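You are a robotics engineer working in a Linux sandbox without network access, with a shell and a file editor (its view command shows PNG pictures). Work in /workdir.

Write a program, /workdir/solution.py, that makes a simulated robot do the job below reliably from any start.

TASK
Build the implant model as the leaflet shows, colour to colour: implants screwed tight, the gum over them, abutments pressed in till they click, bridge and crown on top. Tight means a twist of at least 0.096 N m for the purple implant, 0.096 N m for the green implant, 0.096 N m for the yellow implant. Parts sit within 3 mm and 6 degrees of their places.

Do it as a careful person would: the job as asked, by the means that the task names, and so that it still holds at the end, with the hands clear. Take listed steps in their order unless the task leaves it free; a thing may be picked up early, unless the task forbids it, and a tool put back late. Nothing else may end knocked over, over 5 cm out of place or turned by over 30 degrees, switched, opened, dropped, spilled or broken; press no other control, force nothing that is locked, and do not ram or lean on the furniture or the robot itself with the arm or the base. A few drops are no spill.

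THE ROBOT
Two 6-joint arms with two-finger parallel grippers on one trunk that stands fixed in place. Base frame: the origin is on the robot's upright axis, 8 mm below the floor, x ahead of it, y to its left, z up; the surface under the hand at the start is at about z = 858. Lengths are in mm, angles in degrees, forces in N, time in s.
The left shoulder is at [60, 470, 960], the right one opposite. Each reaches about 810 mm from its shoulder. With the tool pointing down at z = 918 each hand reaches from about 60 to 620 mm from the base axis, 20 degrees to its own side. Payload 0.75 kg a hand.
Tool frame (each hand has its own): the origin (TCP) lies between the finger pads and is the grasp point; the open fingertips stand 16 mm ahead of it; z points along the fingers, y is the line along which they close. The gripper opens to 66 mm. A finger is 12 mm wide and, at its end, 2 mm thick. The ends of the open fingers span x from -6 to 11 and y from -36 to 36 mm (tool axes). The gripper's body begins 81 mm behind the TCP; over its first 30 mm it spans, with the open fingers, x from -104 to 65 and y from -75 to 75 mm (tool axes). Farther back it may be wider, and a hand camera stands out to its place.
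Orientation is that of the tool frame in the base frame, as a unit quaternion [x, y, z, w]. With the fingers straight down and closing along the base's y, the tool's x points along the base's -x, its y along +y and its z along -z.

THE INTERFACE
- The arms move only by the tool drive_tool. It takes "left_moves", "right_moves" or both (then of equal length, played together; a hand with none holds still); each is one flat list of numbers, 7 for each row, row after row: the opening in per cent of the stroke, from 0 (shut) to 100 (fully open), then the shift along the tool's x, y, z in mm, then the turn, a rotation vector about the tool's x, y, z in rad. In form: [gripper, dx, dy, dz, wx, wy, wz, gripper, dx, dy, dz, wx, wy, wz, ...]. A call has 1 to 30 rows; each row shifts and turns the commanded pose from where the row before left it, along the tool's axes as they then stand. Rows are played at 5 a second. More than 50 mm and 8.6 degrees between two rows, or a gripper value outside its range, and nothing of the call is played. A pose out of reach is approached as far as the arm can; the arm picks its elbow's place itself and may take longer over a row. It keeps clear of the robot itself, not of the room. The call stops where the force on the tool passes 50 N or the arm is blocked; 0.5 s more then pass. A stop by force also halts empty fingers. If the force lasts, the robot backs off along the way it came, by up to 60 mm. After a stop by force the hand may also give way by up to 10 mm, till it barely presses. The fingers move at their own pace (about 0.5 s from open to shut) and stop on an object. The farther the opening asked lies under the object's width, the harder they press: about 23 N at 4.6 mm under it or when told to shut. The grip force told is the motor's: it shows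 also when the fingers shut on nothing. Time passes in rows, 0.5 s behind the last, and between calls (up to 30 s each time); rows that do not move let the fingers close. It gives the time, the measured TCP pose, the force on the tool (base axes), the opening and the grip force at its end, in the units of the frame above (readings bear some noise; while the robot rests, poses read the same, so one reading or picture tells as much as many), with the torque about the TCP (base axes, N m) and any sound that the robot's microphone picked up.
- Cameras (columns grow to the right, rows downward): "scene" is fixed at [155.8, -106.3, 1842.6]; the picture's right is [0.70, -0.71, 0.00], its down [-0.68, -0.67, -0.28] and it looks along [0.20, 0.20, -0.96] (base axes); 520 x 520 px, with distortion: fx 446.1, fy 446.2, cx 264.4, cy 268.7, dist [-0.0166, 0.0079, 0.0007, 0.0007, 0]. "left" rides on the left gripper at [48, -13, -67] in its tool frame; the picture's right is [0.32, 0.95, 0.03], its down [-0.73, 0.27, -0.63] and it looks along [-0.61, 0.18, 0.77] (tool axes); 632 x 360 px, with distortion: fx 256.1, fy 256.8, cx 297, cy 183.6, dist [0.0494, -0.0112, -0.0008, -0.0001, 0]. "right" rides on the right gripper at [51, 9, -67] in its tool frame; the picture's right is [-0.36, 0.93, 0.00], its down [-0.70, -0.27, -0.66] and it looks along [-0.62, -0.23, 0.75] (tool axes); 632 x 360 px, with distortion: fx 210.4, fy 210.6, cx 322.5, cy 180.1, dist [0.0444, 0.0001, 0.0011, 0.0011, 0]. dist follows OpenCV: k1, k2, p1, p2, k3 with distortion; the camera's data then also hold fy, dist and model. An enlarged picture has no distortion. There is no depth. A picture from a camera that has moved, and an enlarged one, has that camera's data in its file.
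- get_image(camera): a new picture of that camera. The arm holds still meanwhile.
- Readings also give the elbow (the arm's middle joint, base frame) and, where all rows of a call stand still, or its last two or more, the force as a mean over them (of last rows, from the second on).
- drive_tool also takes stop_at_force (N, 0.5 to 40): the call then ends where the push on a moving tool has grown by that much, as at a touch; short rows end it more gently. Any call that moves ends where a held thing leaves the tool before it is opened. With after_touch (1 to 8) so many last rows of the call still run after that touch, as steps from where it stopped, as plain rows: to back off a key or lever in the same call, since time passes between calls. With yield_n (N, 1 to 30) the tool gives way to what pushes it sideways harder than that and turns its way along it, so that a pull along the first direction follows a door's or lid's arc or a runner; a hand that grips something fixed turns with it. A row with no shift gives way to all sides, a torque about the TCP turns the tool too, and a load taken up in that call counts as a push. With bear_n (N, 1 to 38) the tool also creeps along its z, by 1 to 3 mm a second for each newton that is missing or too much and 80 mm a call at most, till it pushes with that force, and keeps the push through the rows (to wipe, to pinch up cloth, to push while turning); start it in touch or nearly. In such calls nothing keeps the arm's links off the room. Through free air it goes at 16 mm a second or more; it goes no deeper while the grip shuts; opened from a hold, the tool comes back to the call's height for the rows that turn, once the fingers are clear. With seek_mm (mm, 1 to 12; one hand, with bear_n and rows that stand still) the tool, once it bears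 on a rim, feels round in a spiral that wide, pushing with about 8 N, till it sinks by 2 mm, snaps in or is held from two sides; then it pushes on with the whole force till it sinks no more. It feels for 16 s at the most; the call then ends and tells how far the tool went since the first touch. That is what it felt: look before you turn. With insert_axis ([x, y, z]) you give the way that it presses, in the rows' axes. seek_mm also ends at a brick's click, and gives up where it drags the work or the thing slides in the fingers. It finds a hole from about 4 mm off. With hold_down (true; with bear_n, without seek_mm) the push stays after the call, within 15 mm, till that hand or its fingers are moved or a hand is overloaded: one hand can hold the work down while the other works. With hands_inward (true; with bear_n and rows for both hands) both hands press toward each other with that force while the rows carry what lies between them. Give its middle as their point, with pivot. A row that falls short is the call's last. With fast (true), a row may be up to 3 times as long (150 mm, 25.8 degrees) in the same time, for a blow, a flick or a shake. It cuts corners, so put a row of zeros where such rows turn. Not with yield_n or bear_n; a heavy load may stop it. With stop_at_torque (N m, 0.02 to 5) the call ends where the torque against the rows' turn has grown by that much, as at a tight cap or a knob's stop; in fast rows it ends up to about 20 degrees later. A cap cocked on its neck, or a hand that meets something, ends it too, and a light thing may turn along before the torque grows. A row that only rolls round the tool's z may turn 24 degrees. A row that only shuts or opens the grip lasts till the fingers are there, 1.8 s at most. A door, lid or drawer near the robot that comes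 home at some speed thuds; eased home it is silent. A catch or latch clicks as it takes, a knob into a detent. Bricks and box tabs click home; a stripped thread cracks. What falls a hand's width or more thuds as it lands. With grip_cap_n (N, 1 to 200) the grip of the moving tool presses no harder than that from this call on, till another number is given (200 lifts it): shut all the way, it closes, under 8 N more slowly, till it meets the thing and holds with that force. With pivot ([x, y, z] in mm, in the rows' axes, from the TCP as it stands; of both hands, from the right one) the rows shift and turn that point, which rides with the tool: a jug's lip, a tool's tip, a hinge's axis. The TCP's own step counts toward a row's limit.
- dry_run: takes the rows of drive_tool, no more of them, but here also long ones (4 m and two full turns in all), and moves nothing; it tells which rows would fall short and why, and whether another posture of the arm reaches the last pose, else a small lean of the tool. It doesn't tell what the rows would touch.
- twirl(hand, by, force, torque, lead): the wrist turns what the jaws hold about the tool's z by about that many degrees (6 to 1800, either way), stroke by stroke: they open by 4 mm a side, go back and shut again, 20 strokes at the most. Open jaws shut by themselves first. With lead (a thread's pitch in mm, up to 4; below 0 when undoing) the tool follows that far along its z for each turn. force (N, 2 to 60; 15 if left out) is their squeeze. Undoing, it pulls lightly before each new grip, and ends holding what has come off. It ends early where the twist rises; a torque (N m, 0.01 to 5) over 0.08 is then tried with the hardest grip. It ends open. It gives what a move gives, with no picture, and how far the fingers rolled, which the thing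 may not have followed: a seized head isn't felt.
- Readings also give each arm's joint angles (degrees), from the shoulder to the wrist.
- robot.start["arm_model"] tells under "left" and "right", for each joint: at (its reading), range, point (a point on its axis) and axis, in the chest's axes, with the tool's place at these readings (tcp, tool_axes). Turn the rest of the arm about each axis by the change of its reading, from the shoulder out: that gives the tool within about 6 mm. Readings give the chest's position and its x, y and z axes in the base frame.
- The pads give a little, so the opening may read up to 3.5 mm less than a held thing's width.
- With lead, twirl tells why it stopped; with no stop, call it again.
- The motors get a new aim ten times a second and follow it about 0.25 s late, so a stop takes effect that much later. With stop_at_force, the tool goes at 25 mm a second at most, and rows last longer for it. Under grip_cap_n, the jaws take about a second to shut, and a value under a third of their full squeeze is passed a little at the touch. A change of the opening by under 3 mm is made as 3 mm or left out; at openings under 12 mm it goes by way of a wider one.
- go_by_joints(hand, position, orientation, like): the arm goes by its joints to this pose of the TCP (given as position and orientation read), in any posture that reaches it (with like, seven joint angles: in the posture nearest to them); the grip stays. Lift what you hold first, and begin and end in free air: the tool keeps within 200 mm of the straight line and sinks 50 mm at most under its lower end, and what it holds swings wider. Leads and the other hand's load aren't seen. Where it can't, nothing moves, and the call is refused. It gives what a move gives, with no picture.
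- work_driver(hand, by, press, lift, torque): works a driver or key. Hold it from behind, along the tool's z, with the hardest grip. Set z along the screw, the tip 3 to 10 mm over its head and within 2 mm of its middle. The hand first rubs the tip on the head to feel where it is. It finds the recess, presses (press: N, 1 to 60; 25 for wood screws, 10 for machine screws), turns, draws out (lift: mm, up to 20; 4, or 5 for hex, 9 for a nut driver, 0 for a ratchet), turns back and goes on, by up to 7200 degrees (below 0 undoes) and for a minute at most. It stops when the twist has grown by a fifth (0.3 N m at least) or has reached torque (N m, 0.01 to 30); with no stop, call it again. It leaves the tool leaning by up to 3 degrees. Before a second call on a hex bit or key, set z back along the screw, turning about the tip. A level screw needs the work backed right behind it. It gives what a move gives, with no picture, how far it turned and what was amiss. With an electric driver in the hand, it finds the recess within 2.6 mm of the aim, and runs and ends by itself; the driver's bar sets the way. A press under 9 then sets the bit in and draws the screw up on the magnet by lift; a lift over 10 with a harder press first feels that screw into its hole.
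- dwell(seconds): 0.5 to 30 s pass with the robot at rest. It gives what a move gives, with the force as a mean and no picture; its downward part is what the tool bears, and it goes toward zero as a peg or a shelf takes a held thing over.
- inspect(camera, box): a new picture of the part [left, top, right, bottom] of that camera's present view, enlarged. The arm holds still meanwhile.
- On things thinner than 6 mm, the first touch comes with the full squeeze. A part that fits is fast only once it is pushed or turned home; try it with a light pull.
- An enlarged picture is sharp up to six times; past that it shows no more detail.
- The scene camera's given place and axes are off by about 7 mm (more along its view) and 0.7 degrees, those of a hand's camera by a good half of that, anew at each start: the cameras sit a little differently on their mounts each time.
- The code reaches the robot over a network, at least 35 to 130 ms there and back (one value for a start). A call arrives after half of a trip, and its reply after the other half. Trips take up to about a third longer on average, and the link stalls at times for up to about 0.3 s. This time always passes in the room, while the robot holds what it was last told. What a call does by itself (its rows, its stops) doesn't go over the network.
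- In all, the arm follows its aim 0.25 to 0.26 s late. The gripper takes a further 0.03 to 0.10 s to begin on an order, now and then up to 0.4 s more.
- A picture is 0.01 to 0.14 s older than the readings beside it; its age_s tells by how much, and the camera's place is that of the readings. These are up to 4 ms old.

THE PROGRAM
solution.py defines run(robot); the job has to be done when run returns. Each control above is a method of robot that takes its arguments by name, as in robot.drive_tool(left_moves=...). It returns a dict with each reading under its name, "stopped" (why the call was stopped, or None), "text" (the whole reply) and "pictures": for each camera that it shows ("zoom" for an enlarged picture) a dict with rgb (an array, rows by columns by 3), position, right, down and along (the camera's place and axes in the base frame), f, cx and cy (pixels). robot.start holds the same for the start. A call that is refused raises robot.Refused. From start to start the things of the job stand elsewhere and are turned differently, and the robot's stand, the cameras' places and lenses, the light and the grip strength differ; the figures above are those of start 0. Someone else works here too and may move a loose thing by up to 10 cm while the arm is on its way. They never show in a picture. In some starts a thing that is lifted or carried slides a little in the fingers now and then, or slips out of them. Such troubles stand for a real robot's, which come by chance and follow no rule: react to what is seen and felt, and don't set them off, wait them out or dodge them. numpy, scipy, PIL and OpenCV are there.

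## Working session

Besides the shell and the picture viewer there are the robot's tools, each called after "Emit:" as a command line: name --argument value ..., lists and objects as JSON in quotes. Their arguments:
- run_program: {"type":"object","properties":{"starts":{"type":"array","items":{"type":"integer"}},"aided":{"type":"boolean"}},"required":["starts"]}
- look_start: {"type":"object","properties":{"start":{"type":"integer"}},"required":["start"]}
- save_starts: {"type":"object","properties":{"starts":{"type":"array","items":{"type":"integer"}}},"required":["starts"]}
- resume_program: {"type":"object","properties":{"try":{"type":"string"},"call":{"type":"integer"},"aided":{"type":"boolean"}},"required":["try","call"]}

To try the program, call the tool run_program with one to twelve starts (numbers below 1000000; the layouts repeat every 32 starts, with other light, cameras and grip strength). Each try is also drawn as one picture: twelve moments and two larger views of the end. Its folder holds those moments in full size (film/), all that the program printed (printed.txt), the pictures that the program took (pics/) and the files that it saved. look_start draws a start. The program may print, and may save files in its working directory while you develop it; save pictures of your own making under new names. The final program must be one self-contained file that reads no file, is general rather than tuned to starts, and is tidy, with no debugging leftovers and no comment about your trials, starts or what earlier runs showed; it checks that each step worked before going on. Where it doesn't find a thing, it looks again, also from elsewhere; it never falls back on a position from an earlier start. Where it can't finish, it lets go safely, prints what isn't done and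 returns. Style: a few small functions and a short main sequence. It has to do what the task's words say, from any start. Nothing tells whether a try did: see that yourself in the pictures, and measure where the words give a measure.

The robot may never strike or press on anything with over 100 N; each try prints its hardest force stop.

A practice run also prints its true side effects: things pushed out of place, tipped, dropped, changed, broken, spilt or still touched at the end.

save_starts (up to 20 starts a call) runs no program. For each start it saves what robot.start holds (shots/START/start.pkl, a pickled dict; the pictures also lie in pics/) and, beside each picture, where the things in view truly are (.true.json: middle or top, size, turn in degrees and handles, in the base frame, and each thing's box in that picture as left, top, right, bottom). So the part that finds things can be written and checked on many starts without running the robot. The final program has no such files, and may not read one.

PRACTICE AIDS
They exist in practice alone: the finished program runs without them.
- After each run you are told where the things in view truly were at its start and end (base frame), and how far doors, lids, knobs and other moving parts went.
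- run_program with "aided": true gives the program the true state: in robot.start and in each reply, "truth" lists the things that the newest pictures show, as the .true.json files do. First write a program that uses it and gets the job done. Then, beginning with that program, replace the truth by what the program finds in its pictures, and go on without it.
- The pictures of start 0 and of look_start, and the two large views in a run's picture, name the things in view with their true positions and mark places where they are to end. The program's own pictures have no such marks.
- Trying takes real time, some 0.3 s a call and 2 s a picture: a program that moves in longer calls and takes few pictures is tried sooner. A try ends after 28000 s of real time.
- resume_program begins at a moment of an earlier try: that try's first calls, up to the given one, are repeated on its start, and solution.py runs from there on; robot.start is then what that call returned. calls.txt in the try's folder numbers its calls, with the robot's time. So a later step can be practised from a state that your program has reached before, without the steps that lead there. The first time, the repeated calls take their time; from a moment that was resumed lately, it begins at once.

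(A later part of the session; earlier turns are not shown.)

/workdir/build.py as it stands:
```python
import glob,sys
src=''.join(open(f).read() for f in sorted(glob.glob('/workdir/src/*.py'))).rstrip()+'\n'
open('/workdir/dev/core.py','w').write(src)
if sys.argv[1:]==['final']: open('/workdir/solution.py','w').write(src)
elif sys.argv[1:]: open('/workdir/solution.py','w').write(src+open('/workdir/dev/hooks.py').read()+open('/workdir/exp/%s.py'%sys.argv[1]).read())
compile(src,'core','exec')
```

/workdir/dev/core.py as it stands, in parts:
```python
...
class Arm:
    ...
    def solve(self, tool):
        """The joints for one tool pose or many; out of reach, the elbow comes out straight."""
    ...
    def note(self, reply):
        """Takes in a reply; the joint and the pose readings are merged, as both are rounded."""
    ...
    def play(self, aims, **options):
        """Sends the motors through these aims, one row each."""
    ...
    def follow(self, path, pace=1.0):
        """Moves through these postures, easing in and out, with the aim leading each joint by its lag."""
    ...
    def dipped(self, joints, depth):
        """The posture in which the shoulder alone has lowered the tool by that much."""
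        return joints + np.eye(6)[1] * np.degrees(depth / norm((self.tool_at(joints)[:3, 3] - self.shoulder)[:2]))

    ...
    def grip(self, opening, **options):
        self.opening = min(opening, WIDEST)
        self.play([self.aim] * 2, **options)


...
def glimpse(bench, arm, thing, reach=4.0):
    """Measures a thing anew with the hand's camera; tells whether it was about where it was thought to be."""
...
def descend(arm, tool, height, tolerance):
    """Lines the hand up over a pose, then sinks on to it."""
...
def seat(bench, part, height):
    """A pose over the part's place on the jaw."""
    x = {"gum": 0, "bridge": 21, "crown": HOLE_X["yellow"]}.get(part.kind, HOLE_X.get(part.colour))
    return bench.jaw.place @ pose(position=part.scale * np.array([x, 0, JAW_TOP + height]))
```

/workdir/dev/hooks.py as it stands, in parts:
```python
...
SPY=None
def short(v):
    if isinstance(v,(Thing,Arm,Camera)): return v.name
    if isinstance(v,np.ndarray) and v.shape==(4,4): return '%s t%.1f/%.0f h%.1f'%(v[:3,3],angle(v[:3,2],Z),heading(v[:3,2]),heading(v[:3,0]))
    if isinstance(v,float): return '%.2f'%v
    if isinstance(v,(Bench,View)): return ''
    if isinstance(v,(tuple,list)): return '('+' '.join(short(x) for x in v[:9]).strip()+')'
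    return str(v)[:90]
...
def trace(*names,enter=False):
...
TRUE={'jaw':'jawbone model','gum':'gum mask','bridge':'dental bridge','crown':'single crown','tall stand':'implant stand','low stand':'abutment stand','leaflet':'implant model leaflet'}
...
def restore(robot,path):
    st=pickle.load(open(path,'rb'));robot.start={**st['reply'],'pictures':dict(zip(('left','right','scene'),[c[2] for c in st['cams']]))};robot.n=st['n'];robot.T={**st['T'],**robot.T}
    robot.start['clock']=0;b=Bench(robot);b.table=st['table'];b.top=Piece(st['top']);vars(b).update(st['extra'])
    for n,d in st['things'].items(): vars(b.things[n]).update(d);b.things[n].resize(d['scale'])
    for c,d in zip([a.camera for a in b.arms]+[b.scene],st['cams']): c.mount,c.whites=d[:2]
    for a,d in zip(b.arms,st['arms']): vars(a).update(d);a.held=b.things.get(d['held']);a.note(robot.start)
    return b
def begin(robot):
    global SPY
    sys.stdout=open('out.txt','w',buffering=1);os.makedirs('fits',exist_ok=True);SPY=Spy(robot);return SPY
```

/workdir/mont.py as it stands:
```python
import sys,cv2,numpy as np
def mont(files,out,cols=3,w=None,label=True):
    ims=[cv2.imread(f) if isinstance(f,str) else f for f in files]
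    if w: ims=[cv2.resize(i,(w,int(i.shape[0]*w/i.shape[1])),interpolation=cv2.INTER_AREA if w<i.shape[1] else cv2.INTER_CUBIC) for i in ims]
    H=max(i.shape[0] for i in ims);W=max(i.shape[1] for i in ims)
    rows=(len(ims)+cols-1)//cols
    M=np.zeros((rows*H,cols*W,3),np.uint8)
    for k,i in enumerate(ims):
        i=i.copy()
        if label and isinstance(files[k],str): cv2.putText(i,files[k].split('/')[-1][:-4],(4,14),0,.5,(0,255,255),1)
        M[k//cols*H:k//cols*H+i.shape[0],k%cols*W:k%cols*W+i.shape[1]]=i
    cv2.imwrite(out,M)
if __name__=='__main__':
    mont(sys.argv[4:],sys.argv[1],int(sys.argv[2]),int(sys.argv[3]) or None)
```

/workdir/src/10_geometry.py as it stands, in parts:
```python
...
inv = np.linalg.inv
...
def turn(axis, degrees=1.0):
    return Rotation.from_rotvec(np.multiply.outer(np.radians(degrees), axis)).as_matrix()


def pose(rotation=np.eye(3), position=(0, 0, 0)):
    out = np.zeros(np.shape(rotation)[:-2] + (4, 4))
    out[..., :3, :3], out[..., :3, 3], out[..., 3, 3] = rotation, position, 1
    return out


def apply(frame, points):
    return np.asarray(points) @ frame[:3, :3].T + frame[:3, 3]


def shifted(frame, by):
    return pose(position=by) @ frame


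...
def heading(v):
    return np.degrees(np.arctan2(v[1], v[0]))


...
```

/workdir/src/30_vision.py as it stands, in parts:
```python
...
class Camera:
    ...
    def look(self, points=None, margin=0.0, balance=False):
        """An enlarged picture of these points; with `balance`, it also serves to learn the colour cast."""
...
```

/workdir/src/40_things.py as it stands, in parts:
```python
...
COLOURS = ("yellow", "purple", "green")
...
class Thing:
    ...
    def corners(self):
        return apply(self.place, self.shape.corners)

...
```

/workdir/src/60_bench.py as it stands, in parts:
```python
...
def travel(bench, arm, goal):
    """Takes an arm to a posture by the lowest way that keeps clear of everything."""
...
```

View /workdir/start0/pics/000_scene.png

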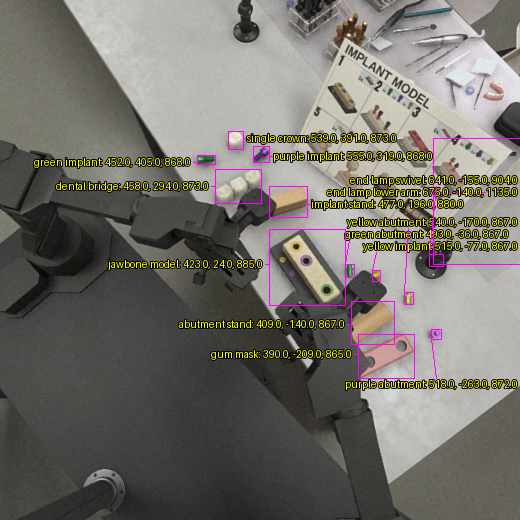

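View /workdir/runs/013_start10/film.png

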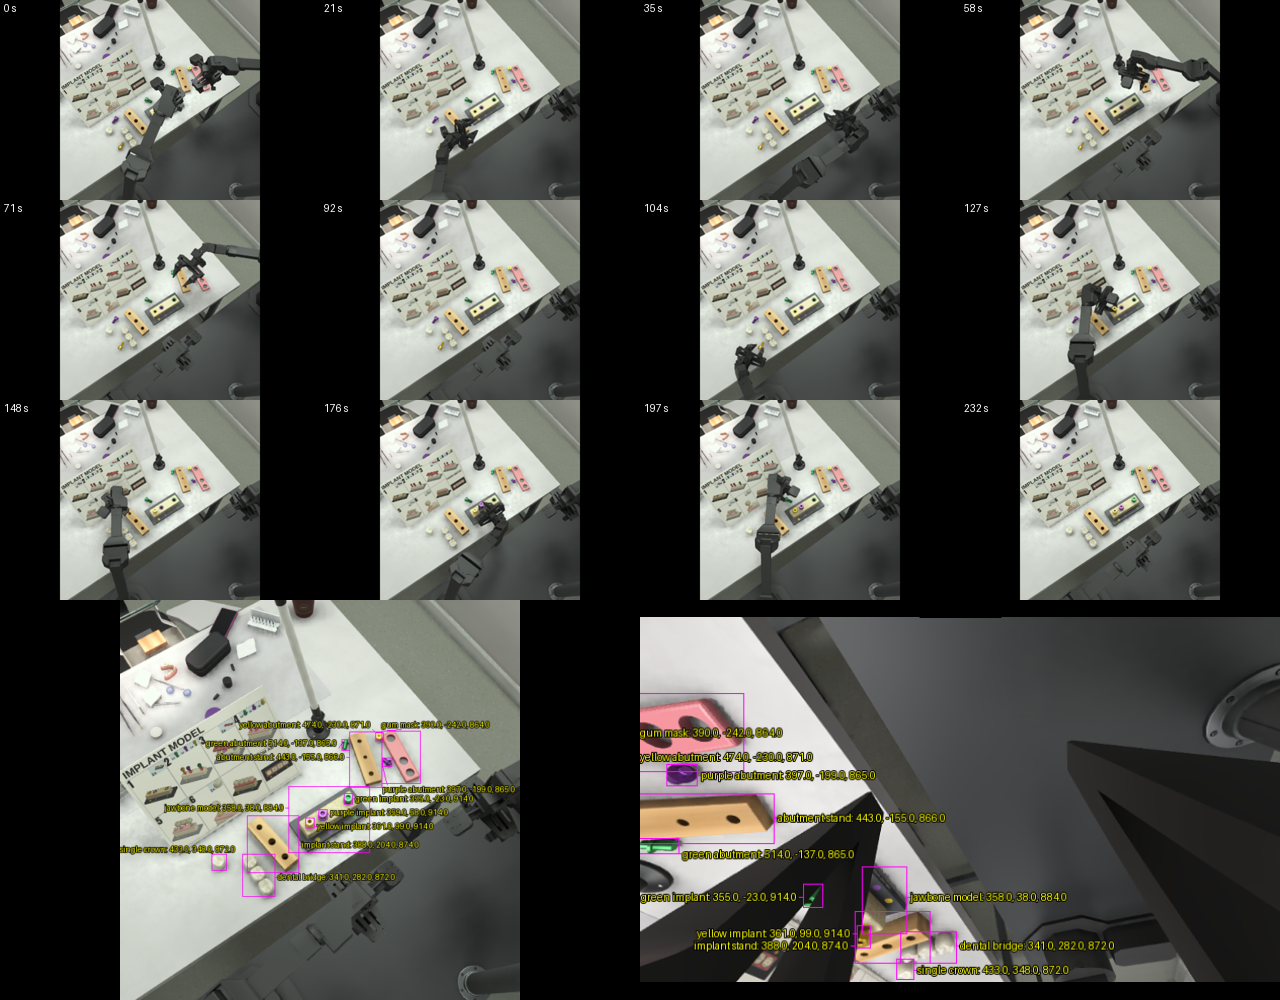

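```bash
cd /workdir && cat > exp/tw.py <<'EOF'

trace('glimpse','Arm.settle','travel')
def st(arm,tag): print(tag,SPY.n,'tool',short(arm.tool),'q',arm.joints,'w',arm.width,'F',arm.reply[arm.name+'_contact_force'],arm.reply[arm.name+'_moment'])
def tr(b,*names):
    b.scene.look(b.jaw.corners(),20)
    for n in names: r=SPY.T[TRUE.get(n,n)];print('   T',n,r['centre'],r['tilt'],r['yaw'])
def run(robot):
    robot=begin(robot);b=restore(robot,'/workdir/runs/013_start10/state_159.pkl')
    for c in COLOURS: p=b.things[c+' implant'];p.place=seat(b,p,-19.5)
    for c,arm,tq in (('yellow',b.arms[0],.15),):
        part=b.things[c+' implant']
        def tool():
            p=apply(seat(b,part,-19.5),[0,0,30*part.scale+19]);return pose(turn(Z,heading(p-arm.shoulder))@turn(Y,180),p)
        arm.opening=36
        travel(b,arm,arm.solve(shifted(tool(),30*Z)));glimpse(b,arm,b.jaw);print(short(b.jaw.place));part.place=seat(b,part,-19.5);glimpse(b,arm,part);print(short(inv(b.jaw.place)@part.place))
        descend(arm,tool(),16,.6);st(arm,'down');tr(b,'jaw',part.name);print(SPY.T[part.name])
        for k in range(5):
            r=arm.note(robot.twirl(hand=arm.name,by=360,lead=4*part.scale,force=15,torque=tq));st(arm,'tw');tr(b,'jaw',part.name);arm.camera.look()
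            print({k:v for k,v in r.items() if not k.startswith(('left','right','chest','text','truth'))})
EOF
python build.py tw
```

```text
(no output)
```

Emit:
resume_program --try "013_start10" --call 159 --aided true

```text
start 10: the program ran to its end; ended at 401 s after 23 calls; force stops 0; side effects: im implant yellow is still touched; picture: runs/014_start10/film.png
truly, at the start (base frame, mm): gum mask middle [390.0, -242.0, 864.0], turned -13.0 degrees; single crown middle [433.0, 348.0, 872.0], turned 22.0 degrees; dental bridge middle [341.0, 282.0, 872.0], turned 178.0 degrees; purple implant middle [467.0, 292.0, 867.0], turned 51.0 degrees; green implant middle [451.0, 79.0, 867.0], turned -89.0 degrees; yellow implant middle [329.0, 339.0, 866.0], turned 6.0 degrees; green abutment middle [514.0, -137.0, 865.0], turned 39.0 degrees; yellow abutment middle [474.0, -230.0, 871.0], turned -97.0 degrees; purple abutment middle [397.0, -199.0, 865.0], turned 139.0 degrees; jawbone model middle [360.0, 35.0, 884.0], turned -93.0 degrees; implant stand middle [388.0, 204.0, 874.0], turned -85.0 degrees; abutment stand middle [443.0, -155.0, 866.0], turned -110.0 degrees; end lamp lower arm middle [634.0, -84.0, 1134.0], turned to 0.0 degrees (shut -30.0, open 30.0); implant model leaflet middle [612.0, 223.0, 986.0], turned -90.0 degrees; end lamp swivel middle [603.0, -105.0, 902.0], turned to 0.0 degrees (shut -70.0, open 70.0)
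truly, at the end (base frame, mm): gum mask middle [390.0, -242.0, 864.0], turned -13.0 degrees; single crown middle [433.0, 348.0, 872.0], turned 22.0 degrees; dental bridge middle [341.0, 282.0, 872.0], turned 178.0 degrees; purple implant middle [359.0, 58.0, 913.0], turned 129.0 degrees; green implant middle [355.0, -22.0, 914.0], turned 58.0 degrees; yellow implant middle [361.0, 99.0, 910.0], turned 79.0 degrees; green abutment middle [514.0, -137.0, 865.0], turned 39.0 degrees; yellow abutment middle [474.0, -230.0, 871.0], turned -97.0 degrees; purple abutment middle [397.0, -199.0, 865.0], turned 139.0 degrees; jawbone model middle [358.0, 38.0, 884.0], turned -93.0 degrees; implant stand middle [388.0, 204.0, 874.0], turned -85.0 degrees; implant model leaflet middle [612.0, 223.0, 986.0], turned -90.0 degrees; abutment stand middle [443.0, -155.0, 866.0], turned -110.0 degrees; end lamp swivel middle [603.0, -105.0, 902.0], turned to 0.0 degrees (shut -70.0, open 70.0); end lamp lower arm middle [634.0, -84.0, 1134.0], turned to 0.0 degrees (shut -30.0, open 30.0)
truly, parts that move: end lamp lower arm turns from -30 (shut) to 30 (open) degrees: 0 at the start, 0 to 0 on the way, 0 at the end; end lamp swivel turns from -70 (shut) to 70 (open) degrees: 0 at the start, 0 to 0 on the way, 0 at the end; syringe screw plunger turns from 0 (shut) to 360 (open) degrees: -0 at the start, -0 to -0 on the way, -0 at the end
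```

```bash
cd /workdir && cat runs/014_start10/out.txt | cut -c1-520; ls runs/014_start10/pics; tail -24 runs/014_start10/calls.txt
```

```text
[160 232s] travel(left [-51.   25.3  71.    0.   83.7   0. ]) -> True
[161 232s] glimpse(left jaw) -> True
[357.4  39.7 857.4] t0.3/-153 h-92.7
[162 232s] glimpse(left yellow implant) -> True
[-48.8  -3.3  12.1] t83.9/85 h77.3
[164 235s] settle(left [360.1  99.6 957.3] t178.1/-51 h129.0 (0.60 0.60 4 2 2 2)) -> True
[166 238s] settle(left [359.9  99.9 941.3] t180.0/-51 h129.0 (1.50 1.50 1.20 3 3 3)) -> True
down 166 tool [359.8  99.7 941.2] t179.3/69 h129.0 q [-51.3  25.9  76.3   0.7  78.2  -0.4] w 35.6 F [3.5, -5.3, 3.3] [0.11, 0.21, 0.04]
   T jaw [358.0, 38.0, 884.0] 0 -93.0
   T yellow implant [361.0, 99.0, 914.0] 0 57.0
{'name': 'yellow implant', 'centre': [361.0, 99.0, 914.0], 'size': [23.0, 23.0, 42.0], 'yaw': 57.0, 'tilt': 0, 'foot_top_z': [893.0, 935.0]}
   <168 twirl> the arm has no room for the strokes fingers rolled: 211.0 | strokes: 5 | stopped: the arm has no room for the strokes
tw 168 tool [360.7  98.7 937.9] t179.3/23 h-45.0 q [-51.3  25.9  76.9   0.7  77.  173.6] w 23.4 F [2.6, -1.1, 1.5] [-0.19, 0.33, 0.06]
   T jaw [358.0, 38.0, 884.0] 0 -93.0
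   T yellow implant [361.0, 99.0, 912.0] 0 -154.0
{'stopped': 'the arm has no room for the strokes', 'clock': 271.3, 'fingers rolled': 211.0, 'strokes': 5, 'pictures': {}}
   <171 twirl> the arm has no room for the strokes fingers rolled: 3.0 | strokes: 3 | stopped: the arm has no room for the strokes
tw 171 tool [359.9  99.5 935.8] t178.5/37 h-45.9 q [-51.7  25.9  77.4   1.6  76.8 173.9] w 23.1 F [6.5, -4.0, 5.6] [0.14, 0.28, 0.03]
   T jaw [358.0, 38.0, 884.0] 0 -93.0
   T yellow implant [361.0, 99.0, 912.0] 0 -151.0
{'stopped': 'the arm has no room for the strokes', 'clock': 298.4, 'fingers rolled': 3.0, 'strokes': 3, 'pictures': {}}
   <174 twirl> the arm has no room for the strokes fingers rolled: 3.0 | strokes: 3 | stopped: the arm has no room for the strokes
tw 174 tool [359.6  99.7 935.9] t177.7/39 h-46.2 q [-52.   25.9  77.4   2.4  76.9 173.7] w 23.1 F [-1.7, 6.7, -0.1] [-0.25, -0.18, 0.02]
   T jaw [358.0, 38.0, 884.0] 0 -93.0
   T yellow implant [361.0, 99.0, 912.0] 0 -149.0
{'stopped': 'the arm has no room for the strokes', 'clock': 325.4, 'fingers rolled': 3.0, 'strokes': 3, 'pictures': {}}
   <177 twirl> the arm has no room for the strokes fingers rolled: 52.0 | strokes: 3 | stopped: the arm has no room for the strokes
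tw 177 tool [358.9 100.2 936.6] t177.7/48 h-26.0 q [-52.   25.9  77.2   2.3  77.3 153.5] w 22.1 F [5.0, -6.0, 2.2] [-0.19, 0.17, 0.05]
   T jaw [358.0, 38.0, 884.0] 0 -93.0
   T yellow implant [361.0, 99.0, 911.0] 0 154.0
{'stopped': 'the arm has no room for the strokes', 'clock': 354.9, 'fingers rolled': 52.0, 'strokes': 3, 'pictures': {}}
   <180 twirl> the arm has no room for the strokes fingers rolled: 61.0 | strokes: 4 | stopped: the arm has no room for the strokes
tw 180 tool [358.7 100.1 936.2] t177.4/44 h-21.1 q [-52.2  25.8  77.4   2.7  77.1 148.3] w 23.1 F [-1.5, -2.7, 0.3] [-0.37, -0.09, 0.08]
   T jaw [358.0, 38.0, 884.0] 0 -93.0
   T yellow implant [361.0, 99.0, 910.0] 0 79.0
{'stopped': 'the arm has no room for the strokes', 'clock': 400.4, 'fingers rolled': 61.0, 'strokes': 4, 'pictures': {}}
187_zoom.json
187_zoom.png
189_zoom.json
189_zoom.png
190_zoom.json
190_zoom.png
196_zoom.json
196_zoom.png
199_zoom.json
199_zoom.png
200_zoom.json
200_zoom.png
203_zoom.json
203_zoom.png
204_zoom.json
204_zoom.png
207_zoom.json
207_zoom.png
208_zoom.json
208_zoom.png
211_zoom.json
211_zoom.png
212_zoom.json
212_zoom.png
215_zoom.json
215_zoom.png
216_zoom.json
216_zoom.png
159 227.4 s inspect
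160 231.6 s drive_tool
161 231.7 s inspect
162 231.8 s inspect
163 233.8 s drive_tool
164 234.9 s drive_tool
165 236.7 s drive_tool
166 237.8 s drive_tool
167 237.9 s inspect
168 271.3 s twirl
169 271.4 s inspect
170 271.4 s inspect
171 298.4 s twirl
172 298.5 s inspect
173 298.6 s inspect
174 325.4 s twirl
175 325.4 s inspect
176 325.5 s inspect
177 354.9 s twirl
178 354.9 s inspect
179 355.0 s inspect
180 400.4 s twirl
181 400.4 s inspect
182 400.5 s inspect
```

```bash
cd /workdir && python mont.py /tmp/m.png 2 632 runs/014_start10/fits/* runs/014_start10/pics/189_zoom.png runs/014_start10/pics/200_zoom.png && cat > exp/tw.py <<'EOF'

trace('glimpse','Arm.settle','travel')
def st(arm,tag): print(tag,SPY.n,'tool',short(arm.tool),'q6 %.1f lag %.2f'%(arm.joints[5],(arm.aim+arm.offsets-arm.joints)[5]),'w',arm.width,arm.reply[arm.name+'_grip_force'],'F',arm.reply[arm.name+'_contact_force'],arm.reply[arm.name+'_moment'],end=' ')
def tr(b,*names):
    b.scene.look(b.jaw.corners(),20)
    print(*[(r['centre'],r['tilt'],r['yaw']) for n in names for r in [SPY.T[TRUE.get(n,n)]]])
def run(robot):
    robot=begin(robot);b=restore(robot,'/workdir/runs/013_start10/state_159.pkl')
    for c in COLOURS: p=b.things[c+' implant'];p.place=seat(b,p,-19.5)
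    for c,arm,tq in (('yellow',b.arms[0],.15),):
        part=b.things[c+' implant']
        def tool():
            p=apply(seat(b,part,-19.5),[0,0,30*part.scale+19]);return pose(turn(Z,heading(p-arm.shoulder))@turn(Y,180),p)
        arm.opening=36
        travel(b,arm,arm.solve(shifted(tool(),30*Z)));glimpse(b,arm,b.jaw)
        descend(arm,tool(),16,.6);st(arm,'down');tr(b,'jaw',part.name)
        e=np.eye(6)
        for k in range(4):
            q=arm.joints.copy();q[5]=-160;arm.follow([q]);arm.grip(0,grip_cap_n=10);st(arm,'grip');tr(b,'jaw',part.name);y0=SPY.T['jawbone model']['yaw']
            for i in range(8 if k<2 else 32):
                n=5 if k<2 else 2;d=8 if k<2 else 5
                arm.play([arm.dipped(arm.aim+e[5]*d*j,d*j/360*3.84) for j in range(1,n+1)]);st(arm,'t');tr(b,'jaw',part.name)
                if abs(SPY.T['jawbone model']['yaw']-y0)>6: return
            arm.grip(32)
EOF
python build.py tw
```

```text
(no output)
```

View /tmp/m.png

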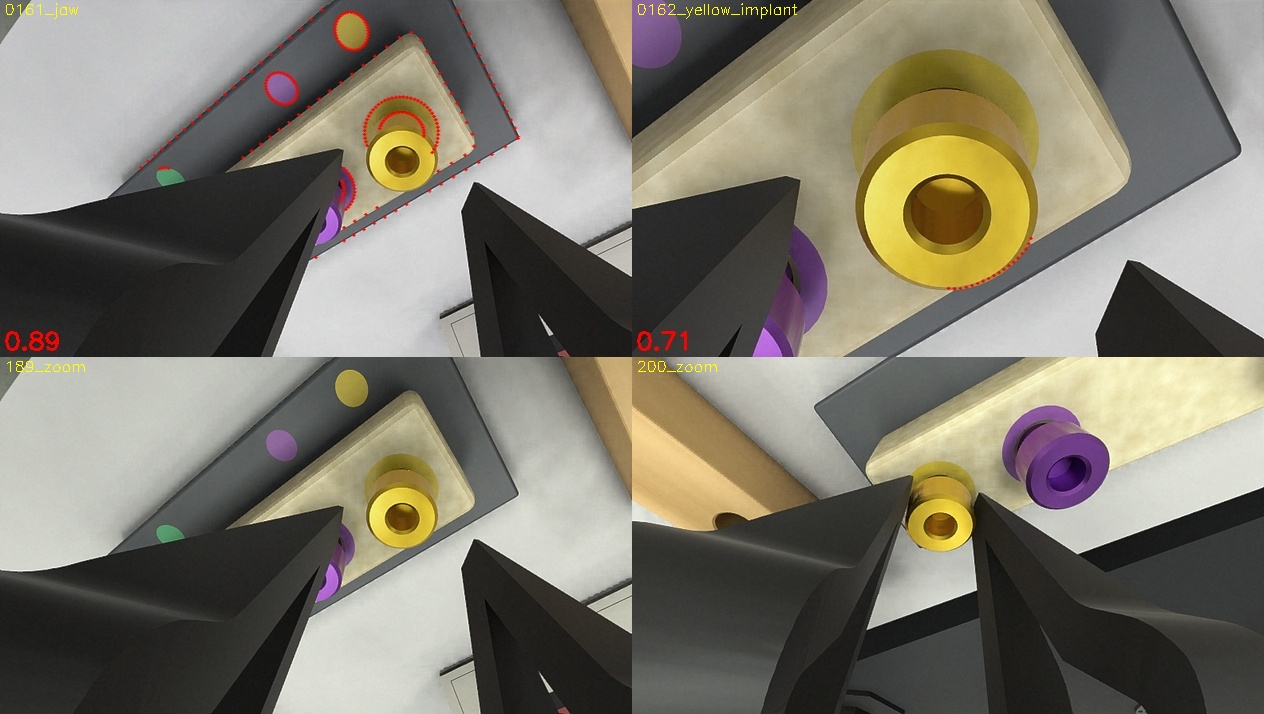

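Emit:
resume_program --try "013_start10" --call 159 --aided true

```text
start 10: the program ran to its end; ended at 375 s after 187 calls; force stops 0; side effects: im implant yellow is still touched; picture: runs/015_start10/film.png
truly, at the start (base frame, mm): gum mask middle [390.0, -242.0, 864.0], turned -13.0 degrees; single crown middle [433.0, 348.0, 872.0], turned 22.0 degrees; dental bridge middle [341.0, 282.0, 872.0], turned 178.0 degrees; purple implant middle [467.0, 292.0, 867.0], turned 51.0 degrees; green implant middle [451.0, 79.0, 867.0], turned -89.0 degrees; yellow implant middle [329.0, 339.0, 866.0], turned 6.0 degrees; green abutment middle [514.0, -137.0, 865.0], turned 39.0 degrees; yellow abutment middle [474.0, -230.0, 871.0], turned -97.0 degrees; purple abutment middle [397.0, -199.0, 865.0], turned 139.0 degrees; jawbone model middle [360.0, 35.0, 884.0], turned -93.0 degrees; implant stand middle [388.0, 204.0, 874.0], turned -85.0 degrees; abutment stand middle [443.0, -155.0, 866.0], turned -110.0 degrees; end lamp lower arm middle [634.0, -84.0, 1134.0], turned to 0.0 degrees (shut -30.0, open 30.0); implant model leaflet middle [612.0, 223.0, 986.0], turned -90.0 degrees; end lamp swivel middle [603.0, -105.0, 902.0], turned to 0.0 degrees (shut -70.0, open 70.0)
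truly, at the end (base frame, mm): gum mask middle [390.0, -242.0, 864.0], turned -13.0 degrees; single crown middle [433.0, 348.0, 872.0], turned 22.0 degrees; dental bridge middle [341.0, 282.0, 872.0], turned 178.0 degrees; purple implant middle [368.0, 49.0, 914.0], turned 162.0 degrees; green implant middle [356.0, -31.0, 914.0], turned 52.0 degrees; green abutment middle [514.0, -137.0, 865.0], turned 39.0 degrees; yellow abutment middle [474.0, -230.0, 871.0], turned -97.0 degrees; purple abutment middle [397.0, -199.0, 865.0], turned 139.0 degrees; implant stand middle [388.0, 204.0, 874.0], turned -85.0 degrees; jawbone model middle [365.0, 29.0, 884.0], turned -99.0 degrees; implant model leaflet middle [612.0, 223.0, 986.0], turned -90.0 degrees; abutment stand middle [443.0, -155.0, 866.0], turned -110.0 degrees; end lamp swivel middle [603.0, -105.0, 902.0], turned to 0.0 degrees (shut -70.0, open 70.0); end lamp lower arm middle [634.0, -84.0, 1134.0], turned to 0.0 degrees (shut -30.0, open 30.0); putty tub lid middle [809.0, 123.0, 892.0], turned 97.0 degrees
truly, parts that move: end lamp lower arm turns from -30 (shut) to 30 (open) degrees: 0 at the start, 0 to 0 on the way, 0 at the end; end lamp swivel turns from -70 (shut) to 70 (open) degrees: 0 at the start, 0 to 0 on the way, 0 at the end
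```

```bash
cd /workdir && cat runs/015_start10/out.txt | cut -c1-320 | sed 's/\.0\b//g'
```

```text
[160 232s] travel(left [-51.   25.3  71.    0.   83.7   0. ]) -> True
[161 232s] glimpse(left jaw) -> True
[163 234s] settle(left [360.3  99.5 958.3] t178.1/-51 h129 (0.60 0.60 4 2 2 2)) -> True
[165 237s] settle(left [360.1  99.7 942.3] t180/-51 h129 (1.50 1.50 1.20 3 3 3)) -> True
down 165 tool [361.1  99.8 943.1] t178.8/54 h129.4 q6 -0.9 lag 0.14 w 35.6 0.1 F [-0.3, 1.5, -0.5] [0.13, 0.21, -0.02] ([358, 38, 884], 0, -93) ([361, 99, 914], 0, 57)
grip 168 tool [360.1  99.1 943.1] t178.9/56 h-71.5 q6 -160.1 lag 0.07 w 22.4 9.1 F [0.1, 0.3, -0.2] [-0.15, -0.25, 0.02] ([358, 38, 884], 0, -93) ([361, 99, 914], 0, 57)
t 170 tool [359.9  99.4 942.9] t179/64 h-111.2 q6 -120.4 lag 0.36 w 22.4 8.7 F [-5.6, 4.8, -2.9] [-0.14, -0.31, 0.01] ([358, 38, 884], 0, -93) ([361, 99, 913], 0, 18)
t 172 tool [359.9  99.6 942.6] t178.9/63 h-151 q6 -80.6 lag 0.56 w 22.4 8.2 F [0.9, -0.2, 0.1] [0.01, -0.1, 0.06] ([358, 38, 884], 0, -93) ([361, 99, 913], 0, -22)
t 174 tool [360.2  99.6 942.3] t178.9/61 h168.9 q6 -40.5 lag 0.45 w 22.4 9.1 F [5.9, -7.9, 1.7] [0.17, 0.07, 0.03] ([358, 38, 884], 0, -93) ([361, 99, 913], 0, -61)
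t 176 tool [360.1  99.6 941.9] t178.9/60 h128.9 q6 -0.5 lag 0.46 w 22.1 8.1 F [6.2, -6.4, -0.3] [0.13, 0.12, 0.04] ([358, 38, 884], 0, -93) ([361, 99, 912], 0, -101)
t 178 tool [360.2  99.7 941.5] t178.9/59 h88.6 q6 39.8 lag 0.16 w 22.1 8.5 F [-1.5, 2.2, -0.1] [-0.2, -0.31, 0.02] ([358, 38, 884], 0, -93) ([361, 99, 912], 0, -141)
t 180 tool [360.3  99.8 941.4] t178.9/60 h48.9 q6 79.5 lag 0.46 w 22.1 7.6 F [-1, 0.5, 0] [0.14, 0.21, 0.09] ([358, 38, 884], 0, -93) ([361, 99, 911], 0, -180)
t 182 tool [360.1  99.6 940.9] t178.8/61 h8.9 q6 119.4 lag 0.57 w 22.1 8.5 F [-2.6, 3.6, -0.7] [-0.21, -0.31, 0.06] ([358, 38, 884], 0, -93) ([361, 99, 911], 0, 141)
t 184 tool [359.7  99.3 940.5] t178.9/63 h-30.7 q6 159 lag 0.97 w 22.1 7.5 F [1.7, -3, -0.6] [0.09, 0.18, 0.09] ([358, 38, 884], 0, -93) ([361, 99, 910], 0, 102)
grip 189 tool [359.4 100.1 939.3] t178.7/68 h-71.8 q6 -159.9 lag -0.16 w 22.4 9.4 F [-2.5, 4.9, 0.4] [-0.17, -0.2, -0.05] ([358, 38, 884], 0, -93) ([361, 99, 910], 0, 103)
t 191 tool [359.3 100.4 939.2] t178.7/69 h-111 q6 -120.7 lag 0.65 w 22.4 9.1 F [-0.3, 2.4, -1.9] [-0.08, 0, 0.11] ([358, 38, 884], 0, -93) ([360, 99, 910], 0, 64)
t 193 tool [359.9 100.1 939. ] t178.7/61 h-151.1 q6 -80.6 lag 0.56 w 22.4 8.7 F [5.8, -6, -0.6] [0.08, 0.09, 0.11] ([358, 38, 884], 0, -92) ([360, 99, 910], 0, 24)
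t 195 tool [359.4  99.8 938.8] t178.8/67 h168.8 q6 -40.5 lag 0.46 w 22.1 8.5 F [1.2, -0.4, -2.4] [0.08, 0.01, 0.06] ([357, 39, 884], 0, -92) ([360, 99, 909], 0, -15)
t 197 tool [358.9  99.4 938.3] t178.9/72 h128.7 q6 -0.4 lag 0.36 w 22.1 8.2 F [0.1, -0.7, -1.4] [0, -0.04, 0.04] ([357, 39, 884], 0, -92) ([359, 99, 909], 0, -55)
t 199 tool [358.6  99.3 937.9] t178.9/75 h88.6 q6 39.7 lag 0.26 w 22.1 7.8 F [1.6, -2.6, -0.4] [0.1, -0.08, 0] ([357, 39, 884], 0, -92) ([359, 99, 908], 0, -94)
t 201 tool [358.   99.3 937.7] t178.8/76 h48.5 q6 79.7 lag 0.25 w 22.1 7.8 F [0.2, -2.8, -0.5] [-0.13, -0.3, 0.07] ([357, 39, 884], 0, -92) ([359, 99, 908], 0, -134)
t 203 tool [357.8  99.6 937.3] t178.7/82 h8.6 q6 119.6 lag 0.36 w 22.1 7.8 F [-2.4, 3.7, 0.2] [-0.28, -0.19, 0.04] ([357, 39, 884], 0, -92) ([359, 99, 907], 0, -174)
t 205 tool [357.9 100.1 936.9] t178.6/85 h-31.1 q6 159.4 lag 0.55 w 22.1 7.9 F [-3.7, 5.7, -0.8] [-0.26, -0.21, 0.05] ([357, 39, 884], 0, -92) ([359, 99, 907], 0, 146)
grip 210 tool [358.5 100.  935.7] t178.8/83 h-71.8 q6 -159.8 lag -0.25 w 22.4 8.7 F [2.4, -1.2, 0.2] [0.05, -0.04, -0.01] ([357, 39, 884], 0, -92) ([359, 99, 907], 0, 148)
t 212 tool [358.4 100.  935.5] t178.8/84 h-81.1 q6 -150.5 lag 0.46 w 22.4 9 F [0.2, -1.3, -0.2] [-0.01, -0.15, 0.05] ([357, 39, 884], 0, -92) ([359, 99, 907], 0, 139)
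t 214 tool [358.4 100.1 935.5] t178.8/84 h-91.4 q6 -140.2 lag 0.16 w 22.4 9.4 F [1.2, -1.5, -0.5] [0.04, -0.04, 0.05] ([357, 39, 884], 0, -92) ([359, 99, 907], 0, 128)
t 216 tool [358.3 100.2 935.4] t178.8/85 h-101.3 q6 -130.3 lag 0.26 w 22.1 9.1 F [1.7, -1.6, -0.3] [0.1, 0, 0.06] ([357, 39, 884], 0, -92) ([359, 99, 907], 0, 119)
t 218 tool [358.3 100.2 935.4] t178.8/84 h-111.1 q6 -120.5 lag 0.45 w 22.1 8.7 F [5, -5.1, -0.7] [0.12, 0.02, 0.08] ([357, 39, 884], 0, -92) ([359, 99, 907], 0, 109)
t 220 tool [358.3 100.3 935.3] t178.8/85 h-121.1 q6 -110.5 lag 0.45 w 22.1 9.4 F [0.8, -0.7, -0.4] [0.09, 0.02, 0.05] ([357, 39, 884], 0, -92) ([359, 99, 907], 0, 99)
t 222 tool [358.4 100.3 935.3] t178.8/85 h-131.2 q6 -100.4 lag 0.35 w 22.1 8.6 F [1.6, -1.5, -0.1] [0.12, 0, 0.06] ([357, 39, 884], 0, -92) ([359, 99, 906], 0, 89)
t 224 tool [358.5 100.1 935.2] t178.8/82 h-141.1 q6 -90.5 lag 0.44 w 22.1 8.6 F [5.6, -5.6, 0.3] [0.09, 0.07, 0.09] ([357, 39, 884], 0, -92) ([359, 99, 906], 0, 79)
t 226 tool [358.5 100.1 935.3] t178.8/82 h-151.1 q6 -80.5 lag 0.46 w 22.1 9.2 F [2.9, -2.1, -0.3] [-0.17, -0.3, 0.03] ([357, 39, 884], 0, -92) ([359, 99, 906], 0, 69)
t 228 tool [358.4 100.2 935.3] t178.8/83 h-160.9 q6 -70.7 lag 0.65 w 22.1 8.9 F [-7.7, 10.2, -2.4] [-0.32, -0.34, 0.07] ([357, 39, 884], 0, -92) ([359, 99, 906], 0, 60)
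t 230 tool [358.5 100.2 935.2] t178.8/83 h-171.2 q6 -60.4 lag 0.35 w 22.1 8.9 F [-7, 9.2, -2.8] [-0.28, -0.24, 0.09] ([357, 39, 884], 0, -92) ([359, 99, 906], 0, 49)
t 232 tool [358.4 100.2 935.2] t178.8/83 h179 q6 -50.6 lag 0.55 w 22.1 9 F [-5.8, 8.6, -1.3] [-0.21, -0.34, 0.01] ([357, 39, 884], 0, -92) ([359, 99, 906], 0, 40)
t 234 tool [358.4 100.2 935.1] t178.8/84 h169 q6 -40.6 lag 0.55 w 22.1 9 F [-6.1, 8, -2.4] [-0.11, -0.19, 0.05] ([357, 39, 884], 0, -92) ([359, 99, 906], 0, 30)
t 236 tool [358.4 100.1 934.8] t178.8/84 h158.8 q6 -30.4 lag 0.35 w 22.1 8.8 F [-7.3, 10.2, -2.7] [-0.22, -0.26, 0.05] ([357, 39, 884], 0, -92) ([359, 99, 906], 0, 20)
t 238 tool [358.4 100.1 934.8] t178.8/84 h148.7 q6 -20.3 lag 0.26 w 22.1 8.5 F [-4.6, 6.3, -0.9] [0.07, -0.09, 0.01] ([357, 39, 884], 0, -92) ([359, 99, 906], 0, 10)
t 240 tool [358.3 100.  934.6] t178.8/86 h139 q6 -10.6 lag 0.55 w 22.1 8.5 F [-1.4, 3.3, -0.8] [-0.05, -0.17, 0.05] ([357, 39, 884], 0, -92) ([359, 99, 906], 0, 0)
t 242 tool [358.3 100.1 934.6] t178.8/86 h128.8 q6 -0.4 lag 0.35 w 22.1 8.5 F [-2.9, 2.9, -1] [-0.11, -0.2, 0.03] ([357, 39, 884], 0, -92) ([359, 99, 905], 0, -10)
t 244 tool [358.3 100.1 934.6] t178.8/86 h118.8 q6 9.6 lag 0.37 w 22.1 8.3 F [-1, 4, -1.3] [-0.18, -0.26, 0.06] ([357, 39, 884], 0, -92) ([359, 99, 905], 0, -20)
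t 246 tool [358.3 100.  934.5] t178.8/86 h108.7 q6 19.7 lag 0.26 w 22.1 8 F [-0.9, 1.9, -0.2] [-0.23, -0.28, 0.06] ([357, 39, 884], 0, -92) ([359, 99, 905], 0, -30)
t 248 tool [358.3 100.1 934.4] t178.7/86 h98.9 q6 29.5 lag 0.46 w 22.1 8.2 F [-5.1, 6.9, -2.6] [-0.23, -0.34, 0.04] ([357, 39, 884], 0, -92) ([359, 99, 905], 0, -39)
t 250 tool [358.3 100.1 934.3] t178.7/86 h88.8 q6 39.6 lag 0.35 w 22.1 8.2 F [-3.5, 4.9, -0.9] [-0.04, -0.19, 0.04] ([357, 39, 884], 0, -92) ([359, 99, 905], 0, -49)
t 252 tool [358.3 100.1 934.3] t178.7/87 h78.7 q6 49.7 lag 0.26 w 22.1 8 F [0.3, -0.1, 0.5] [0.04, -0.11, 0.03] ([357, 39, 884], 0, -92) ([359, 99, 905], 0, -59)
t 254 tool [358.4 100.1 934.1] t178.7/88 h68.6 q6 59.8 lag 0.16 w 22.1 8 F [-4.1, 5.2, 0.1] [-0.05, -0.23, 0.07] ([357, 39, 884], 0, -92) ([359, 99, 905], 0, -69)
t 256 tool [358.3 100.1 934.1] t178.7/88 h58.7 q6 69.7 lag 0.25 w 22.1 8.4 F [1.3, -0.4, 0.3] [0.12, -0.04, 0.06] ([357, 39, 884], 0, -92) ([359, 99, 905], 0, -79)
t 258 tool [358.3 100.  934. ] t178.7/88 h48.7 q6 79.7 lag 0.26 w 22.1 8.5 F [-4, 4.8, -0.7] [0.04, -0.03, 0.03] ([357, 39, 884], 0, -92) ([359, 99, 905], 0, -89)
t 260 tool [358.3 100.  933.9] t178.7/88 h38.9 q6 89.5 lag 0.46 w 22.1 8.1 F [0.5, -0.1, -0.4] [0.17, 0, 0.04] ([357, 39, 884], 0, -92) ([359, 99, 904], 0, -98)
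t 262 tool [358.4 100.  933.9] t178.7/88 h28.9 q6 99.5 lag 0.47 w 22.1 7.7 F [1, -1.8, -0.9] [0.17, -0.06, 0.07] ([357, 39, 884], 0, -92) ([359, 99, 904], 0, -108)
t 264 tool [358.3  99.9 933.9] t178.7/88 h18.9 q6 109.5 lag 0.46 w 22.1 8.6 F [-0.2, 1.1, -1.2] [0.02, -0.14, 0.05] ([357, 39, 884], 0, -92) ([359, 99, 904], 0, -118)
t 266 tool [358.4  99.9 933.7] t178.8/87 h9 q6 119.4 lag 0.56 w 22.1 8 F [1.4, -0.6, 0] [0.15, -0.03, 0.06] ([357, 39, 884], 0, -92) ([359, 99, 904], 0, -128)
t 268 tool [358.4  99.9 933.7] t178.8/87 h-1.5 q6 129.9 lag 0.07 w 22.1 8.1 F [2.1, -2.6, 0.4] [0.19, -0.01, 0.05] ([357, 39, 884], 0, -92) ([359, 99, 904], 0, -138)
t 270 tool [358.3  99.8 933.6] t178.7/87 h-11.3 q6 139.7 lag 0.26 w 22.1 7.8 F [1.4, -0.6, -0.7] [0.07, -0.09, 0.08] ([357, 39, 884], 0, -92) ([359, 99, 904], 0, -148)
t 272 tool [358.3  99.9 933.5] t178.7/88 h-21.2 q6 149.6 lag 0.35 w 22.1 7.6 F [1.9, -3.1, -0.3] [0.27, 0.01, 0.09] ([357, 39, 884], 0, -92) ([359, 99, 904], 0, -158)
t 274 tool [358.4  99.9 933.4] t178.7/88 h-30.7 q6 159.1 lag 0.86 w 22.1 8.2 F [1, -1.4, -0.6] [0.15, -0.02, 0.19] ([357, 39, 884], 0, -92) ([359, 99, 904], 0, -167)
grip 279 tool [358.4  99.7 930.7] t178.9/81 h-71.8 q6 -159.8 lag -0.24 w 22.4 9.1 F [-0.6, 1.7, 0] [-0.16, -0.33, -0.02] ([357, 39, 884], 0, -92) ([359, 99, 904], 0, -167)
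t 281 tool [358.1  99.9 930.7] t178.9/88 h-80.6 q6 -151 lag 0.96 w 22.4 9.6 F [-0.3, 0.6, 0.1] [-0.17, -0.26, 0.2] ([357, 39, 884], 0, -92) ([359, 99, 904], 0, -175)
t 283 tool [358.3 100.1 930.7] t178.9/87 h-90 q6 -141.6 lag 1.54 w 22.4 9.6 F [-1.1, 2.6, -0.4] [-0.2, -0.31, 0.32] ([357, 39, 884], 0, -92) ([359, 99, 904], 0, -177)
t 285 tool [358.1  99.1 930.6] t179.1/85 h-99.7 q6 -131.9 lag 1.86 w 23.1 11.6 F [-2.4, 2.3, 0.2] [-0.26, -0.06, 0.45] ([357, 39, 884], 0, -92) ([359, 99, 904], 0, -177)
t 287 tool [357.   98.  930.6] t179/81 h-110.8 q6 -121 lag 0.96 w 23.1 8.2 F [-6.7, 5.1, -0.8] [-0.33, -0.38, 0.18] ([357, 39, 884], 0, -92) ([359, 100, 904], 0, -177)
t 289 tool [355.2  96.5 930.5] t179.1/89 h-120.9 q6 -111.1 lag 1.06 w 22.1 8.1 F [-9.1, 6.1, -1] [-0.26, -0.32, 0.22] ([357, 39, 884], 0, -92) ([359, 100, 904], 0, -177)
t 291 tool [353.4  95.6 930.3] t179.2/117 h-130.8 q6 -101.2 lag 1.16 w 21.4 9 F [-7.2, 5.5, -1.2] [-0.44, -0.21, 0.32] ([357, 39, 884], 0, -92) ([359, 100, 904], 0, -177)
t 293 tool [355.6  97.4 930.7] t179.1/106 h-139.2 q6 -92.6 lag 2.56 w 21.8 9.1 F [2.9, -5.9, 6.7] [-0.73, 0.24, 0.64] ([357, 40, 884], 0, -93) ([360, 101, 904], 0, -178)
t 295 tool [354.8  98.1 930.6] t178.8/116 h-150.8 q6 -80.9 lag 0.87 w 21.4 8.4 F [-2.4, -0.7, 1.1] [-0.22, -0.08, 0.24] ([357, 40, 884], 0, -93) ([361, 101, 904], 0, -178)
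t 297 tool [353.1  98.9 930.5] t178.4/120 h-161.1 q6 -70.7 lag 0.66 w 20.1 7.9 F [-9.8, 7.5, 1] [-0.21, -0.17, 0.18] ([357, 40, 884], 0, -94) ([361, 101, 904], 0, -178)
t 299 tool [353.2  99.1 930.6] t178.3/112 h-171 q6 -60.9 lag 0.86 w 19.1 8.5 F [-0.6, -1.3, 6.9] [-0.06, -0.01, 0.27] ([359, 40, 884], 0, -94) ([363, 100, 904], 0, -179)
t 301 tool [353.8 100.1 930.8] t178.3/106 h178.7 q6 -50.6 lag 0.57 w 17.8 7.9 F [-0.7, -3.7, 8.1] [-0.16, -0.07, 0.18] ([360, 39, 884], 0, -95) ([366, 100, 904], 0, -180)
t 303 tool [354.5 101.6 930.8] t178.2/104 h168.9 q6 -40.7 lag 0.64 w 14.9 8.1 F [-0.9, -0.7, 11.2] [-0.01, -0.09, 0.2] ([361, 38, 884], 0, -96) ([368, 99, 904], 0, 179)
t 305 tool [355.1 102.7 931.2] t178.1/103 h158.9 q6 -30.6 lag 0.57 w 12.9 7.8 F [-0.4, 1, 8.4] [0.21, 0.19, 0.19] ([362, 38, 884], 0, -97) ([369, 98, 904], 0, 179)
t 307 tool [357.2 104.8 931.5] t177.9/97 h148.8 q6 -20.3 lag 0.27 w 7.6 7.9 F [-7.7, 11.9, 4.1] [-0.14, -0.34, 0.05] ([363, 36, 884], 0, -97) ([371, 97, 904], 0, 178)
t 309 tool [358.3 105.9 931.7] t177.9/94 h139 q6 -10.4 lag 0.36 w 5 8.8 F [-8, 15, 4.6] [-0.2, -0.2, 0.08] ([364, 36, 884], 0, -98) ([372, 96, 904], 0, 178)
t 311 tool [359.9 107.5 932.1] t177.7/91 h129.1 q6 -0.4 lag 0.36 w 1 6.3 F [-5.8, 13.5, 4.9] [0, 0.01, 0.13] ([364, 35, 884], 0, -98) ([372, 96, 904], 0, 178)
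   <313 drive_tool> stopped in row 1 (left hand): the held thing left the tool; the commanded pose is now the measured one stopped in row 1 (left hand): the held thing left the tool; the commanded pose is now the measured one
t 314 tool [360.5 108.3 932.2] t177.5/89 h128.6 q6 0.1 lag 0.19 w 0 25.9 F [0, -0.1, -2.7] [-0.17, -0.26, -0.02] ([364, 35, 884], 0, -98) ([372, 95, 904], 0, 178)
t 316 tool [360.2 108.4 932.3] t177.4/90 h118.8 q6 9.9 lag 0.38 w 0 25.8 F [1, -1.3, 0] [-0.07, -0.05, 0.06] ([364, 35, 884], 0, -98) ([372, 95, 904], 0, 178)
t 318 tool [360.1 108.7 932.3] t177.4/91 h108.6 q6 20.1 lag 0.17 w 0 26.3 F [-3.8, 4.2, -2.3] [-0.23, -0.16, 0.01] ([364, 35, 884], 0, -98) ([372, 95, 904], 0, 178)
t 320 tool [359.7 109.4 932.3] t177.2/94 h98.8 q6 29.9 lag 0.39 w 0 25.9 F [-5, 5.6, -3.9] [-0.24, -0.18, 0.01] ([364, 35, 884], 0, -98) ([372, 95, 904], 0, 178)
t 322 tool [359.9 109.2 932.3] t177.3/93 h88.9 q6 39.8 lag 0.48 w 0 26.2 F [-2.9, 3.7, -3.1] [-0.27, -0.13, -0.01] ([364, 35, 884], 0, -98) ([372, 95, 904], 0, 178)
t 324 tool [359.9 109.3 932.2] t177.2/93 h78.9 q6 49.8 lag 0.48 w 0 25.5 F [-1, 1, -1.8] [-0.02, 0.05, 0.04] ([364, 35, 884], 0, -98) ([372, 95, 904], 0, 178)
t 326 tool [360.  108.9 932.2] t177.3/92 h68.9 q6 59.8 lag 0.48 w 0 25.5 F [-2.1, 3.4, -2.2] [-0.11, -0.06, 0.04] ([364, 35, 884], 0, -98) ([372, 95, 904], 0, 178)
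t 328 tool [360.1 108.9 932.2] t177.3/91 h58.9 q6 69.8 lag 0.49 w 0 25.7 F [3.1, -4.2, 0.7] [0.07, 0.15, 0] ([364, 35, 884], 0, -98) ([372, 95, 904], 0, 178)
t 330 tool [360.1 108.9 932.4] t177.3/91 h48.7 q6 80 lag 0.28 w 0 26.3 F [2.9, -2.9, 0.1] [0.12, 0.11, 0.02] ([364, 35, 884], 0, -98) ([372, 95, 904], 0, 178)
t 332 tool [360.1 108.9 932.4] t177.3/91 h38.8 q6 89.9 lag 0.38 w 0 25.8 F [2.1, -3.3, -0.4] [0.06, 0.04, 0] ([364, 35, 884], 0, -98) ([372, 95, 904], 0, 178)
t 334 tool [360.1 108.9 932.4] t177.3/91 h28.9 q6 99.8 lag 0.50 w 0 26.1 F [0.3, 0.5, 0] [0.13, 0.12, 0.03] ([364, 35, 884], 0, -98) ([372, 95, 904], 0, 178)
t 336 tool [360.3 109.1 932.4] t177.3/90 h18.7 q6 109.9 lag 0.37 w 0 25.4 F [0.4, 1.3, 1] [-0.22, -0.09, 0.05] ([364, 35, 884], 0, -98) ([372, 95, 904], 0, 178)
t 338 tool [360.7 110.  932.3] t177.1/90 h9.1 q6 119.6 lag 0.68 w 0 25.3 F [-0.3, 4.1, 2.4] [-0.15, -0.2, 0.04] ([364, 35, 884], 0, -98) ([372, 95, 904], 0, 178)
t 340 tool [361.6 111.4 932.2] t177/92 h-1 q6 129.9 lag 0.39 w 0 26 F [-5.6, 9.3, 0.1] [-0.17, -0.18, 0.07] ([364, 35, 884], 0, -98) ([372, 95, 904], 0, 178)
t 342 tool [362.6 113.  932.4] t176.8/93 h-10.5 q6 139.6 lag 0.69 w 0 24.8 F [-7.1, 11.7, 0.2] [-0.24, -0.11, 0.12] ([364, 35, 884], 0, -98) ([372, 95, 904], 0, 178)
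t 344 tool [363.6 114.3 932.4] t176.6/89 h-20.2 q6 149.3 lag 0.98 w 0 25.2 F [6.6, -1, 9.8] [0.17, 0.27, 0.16] ([364, 35, 884], 0, -98) ([372, 95, 904], 0, 178)
```

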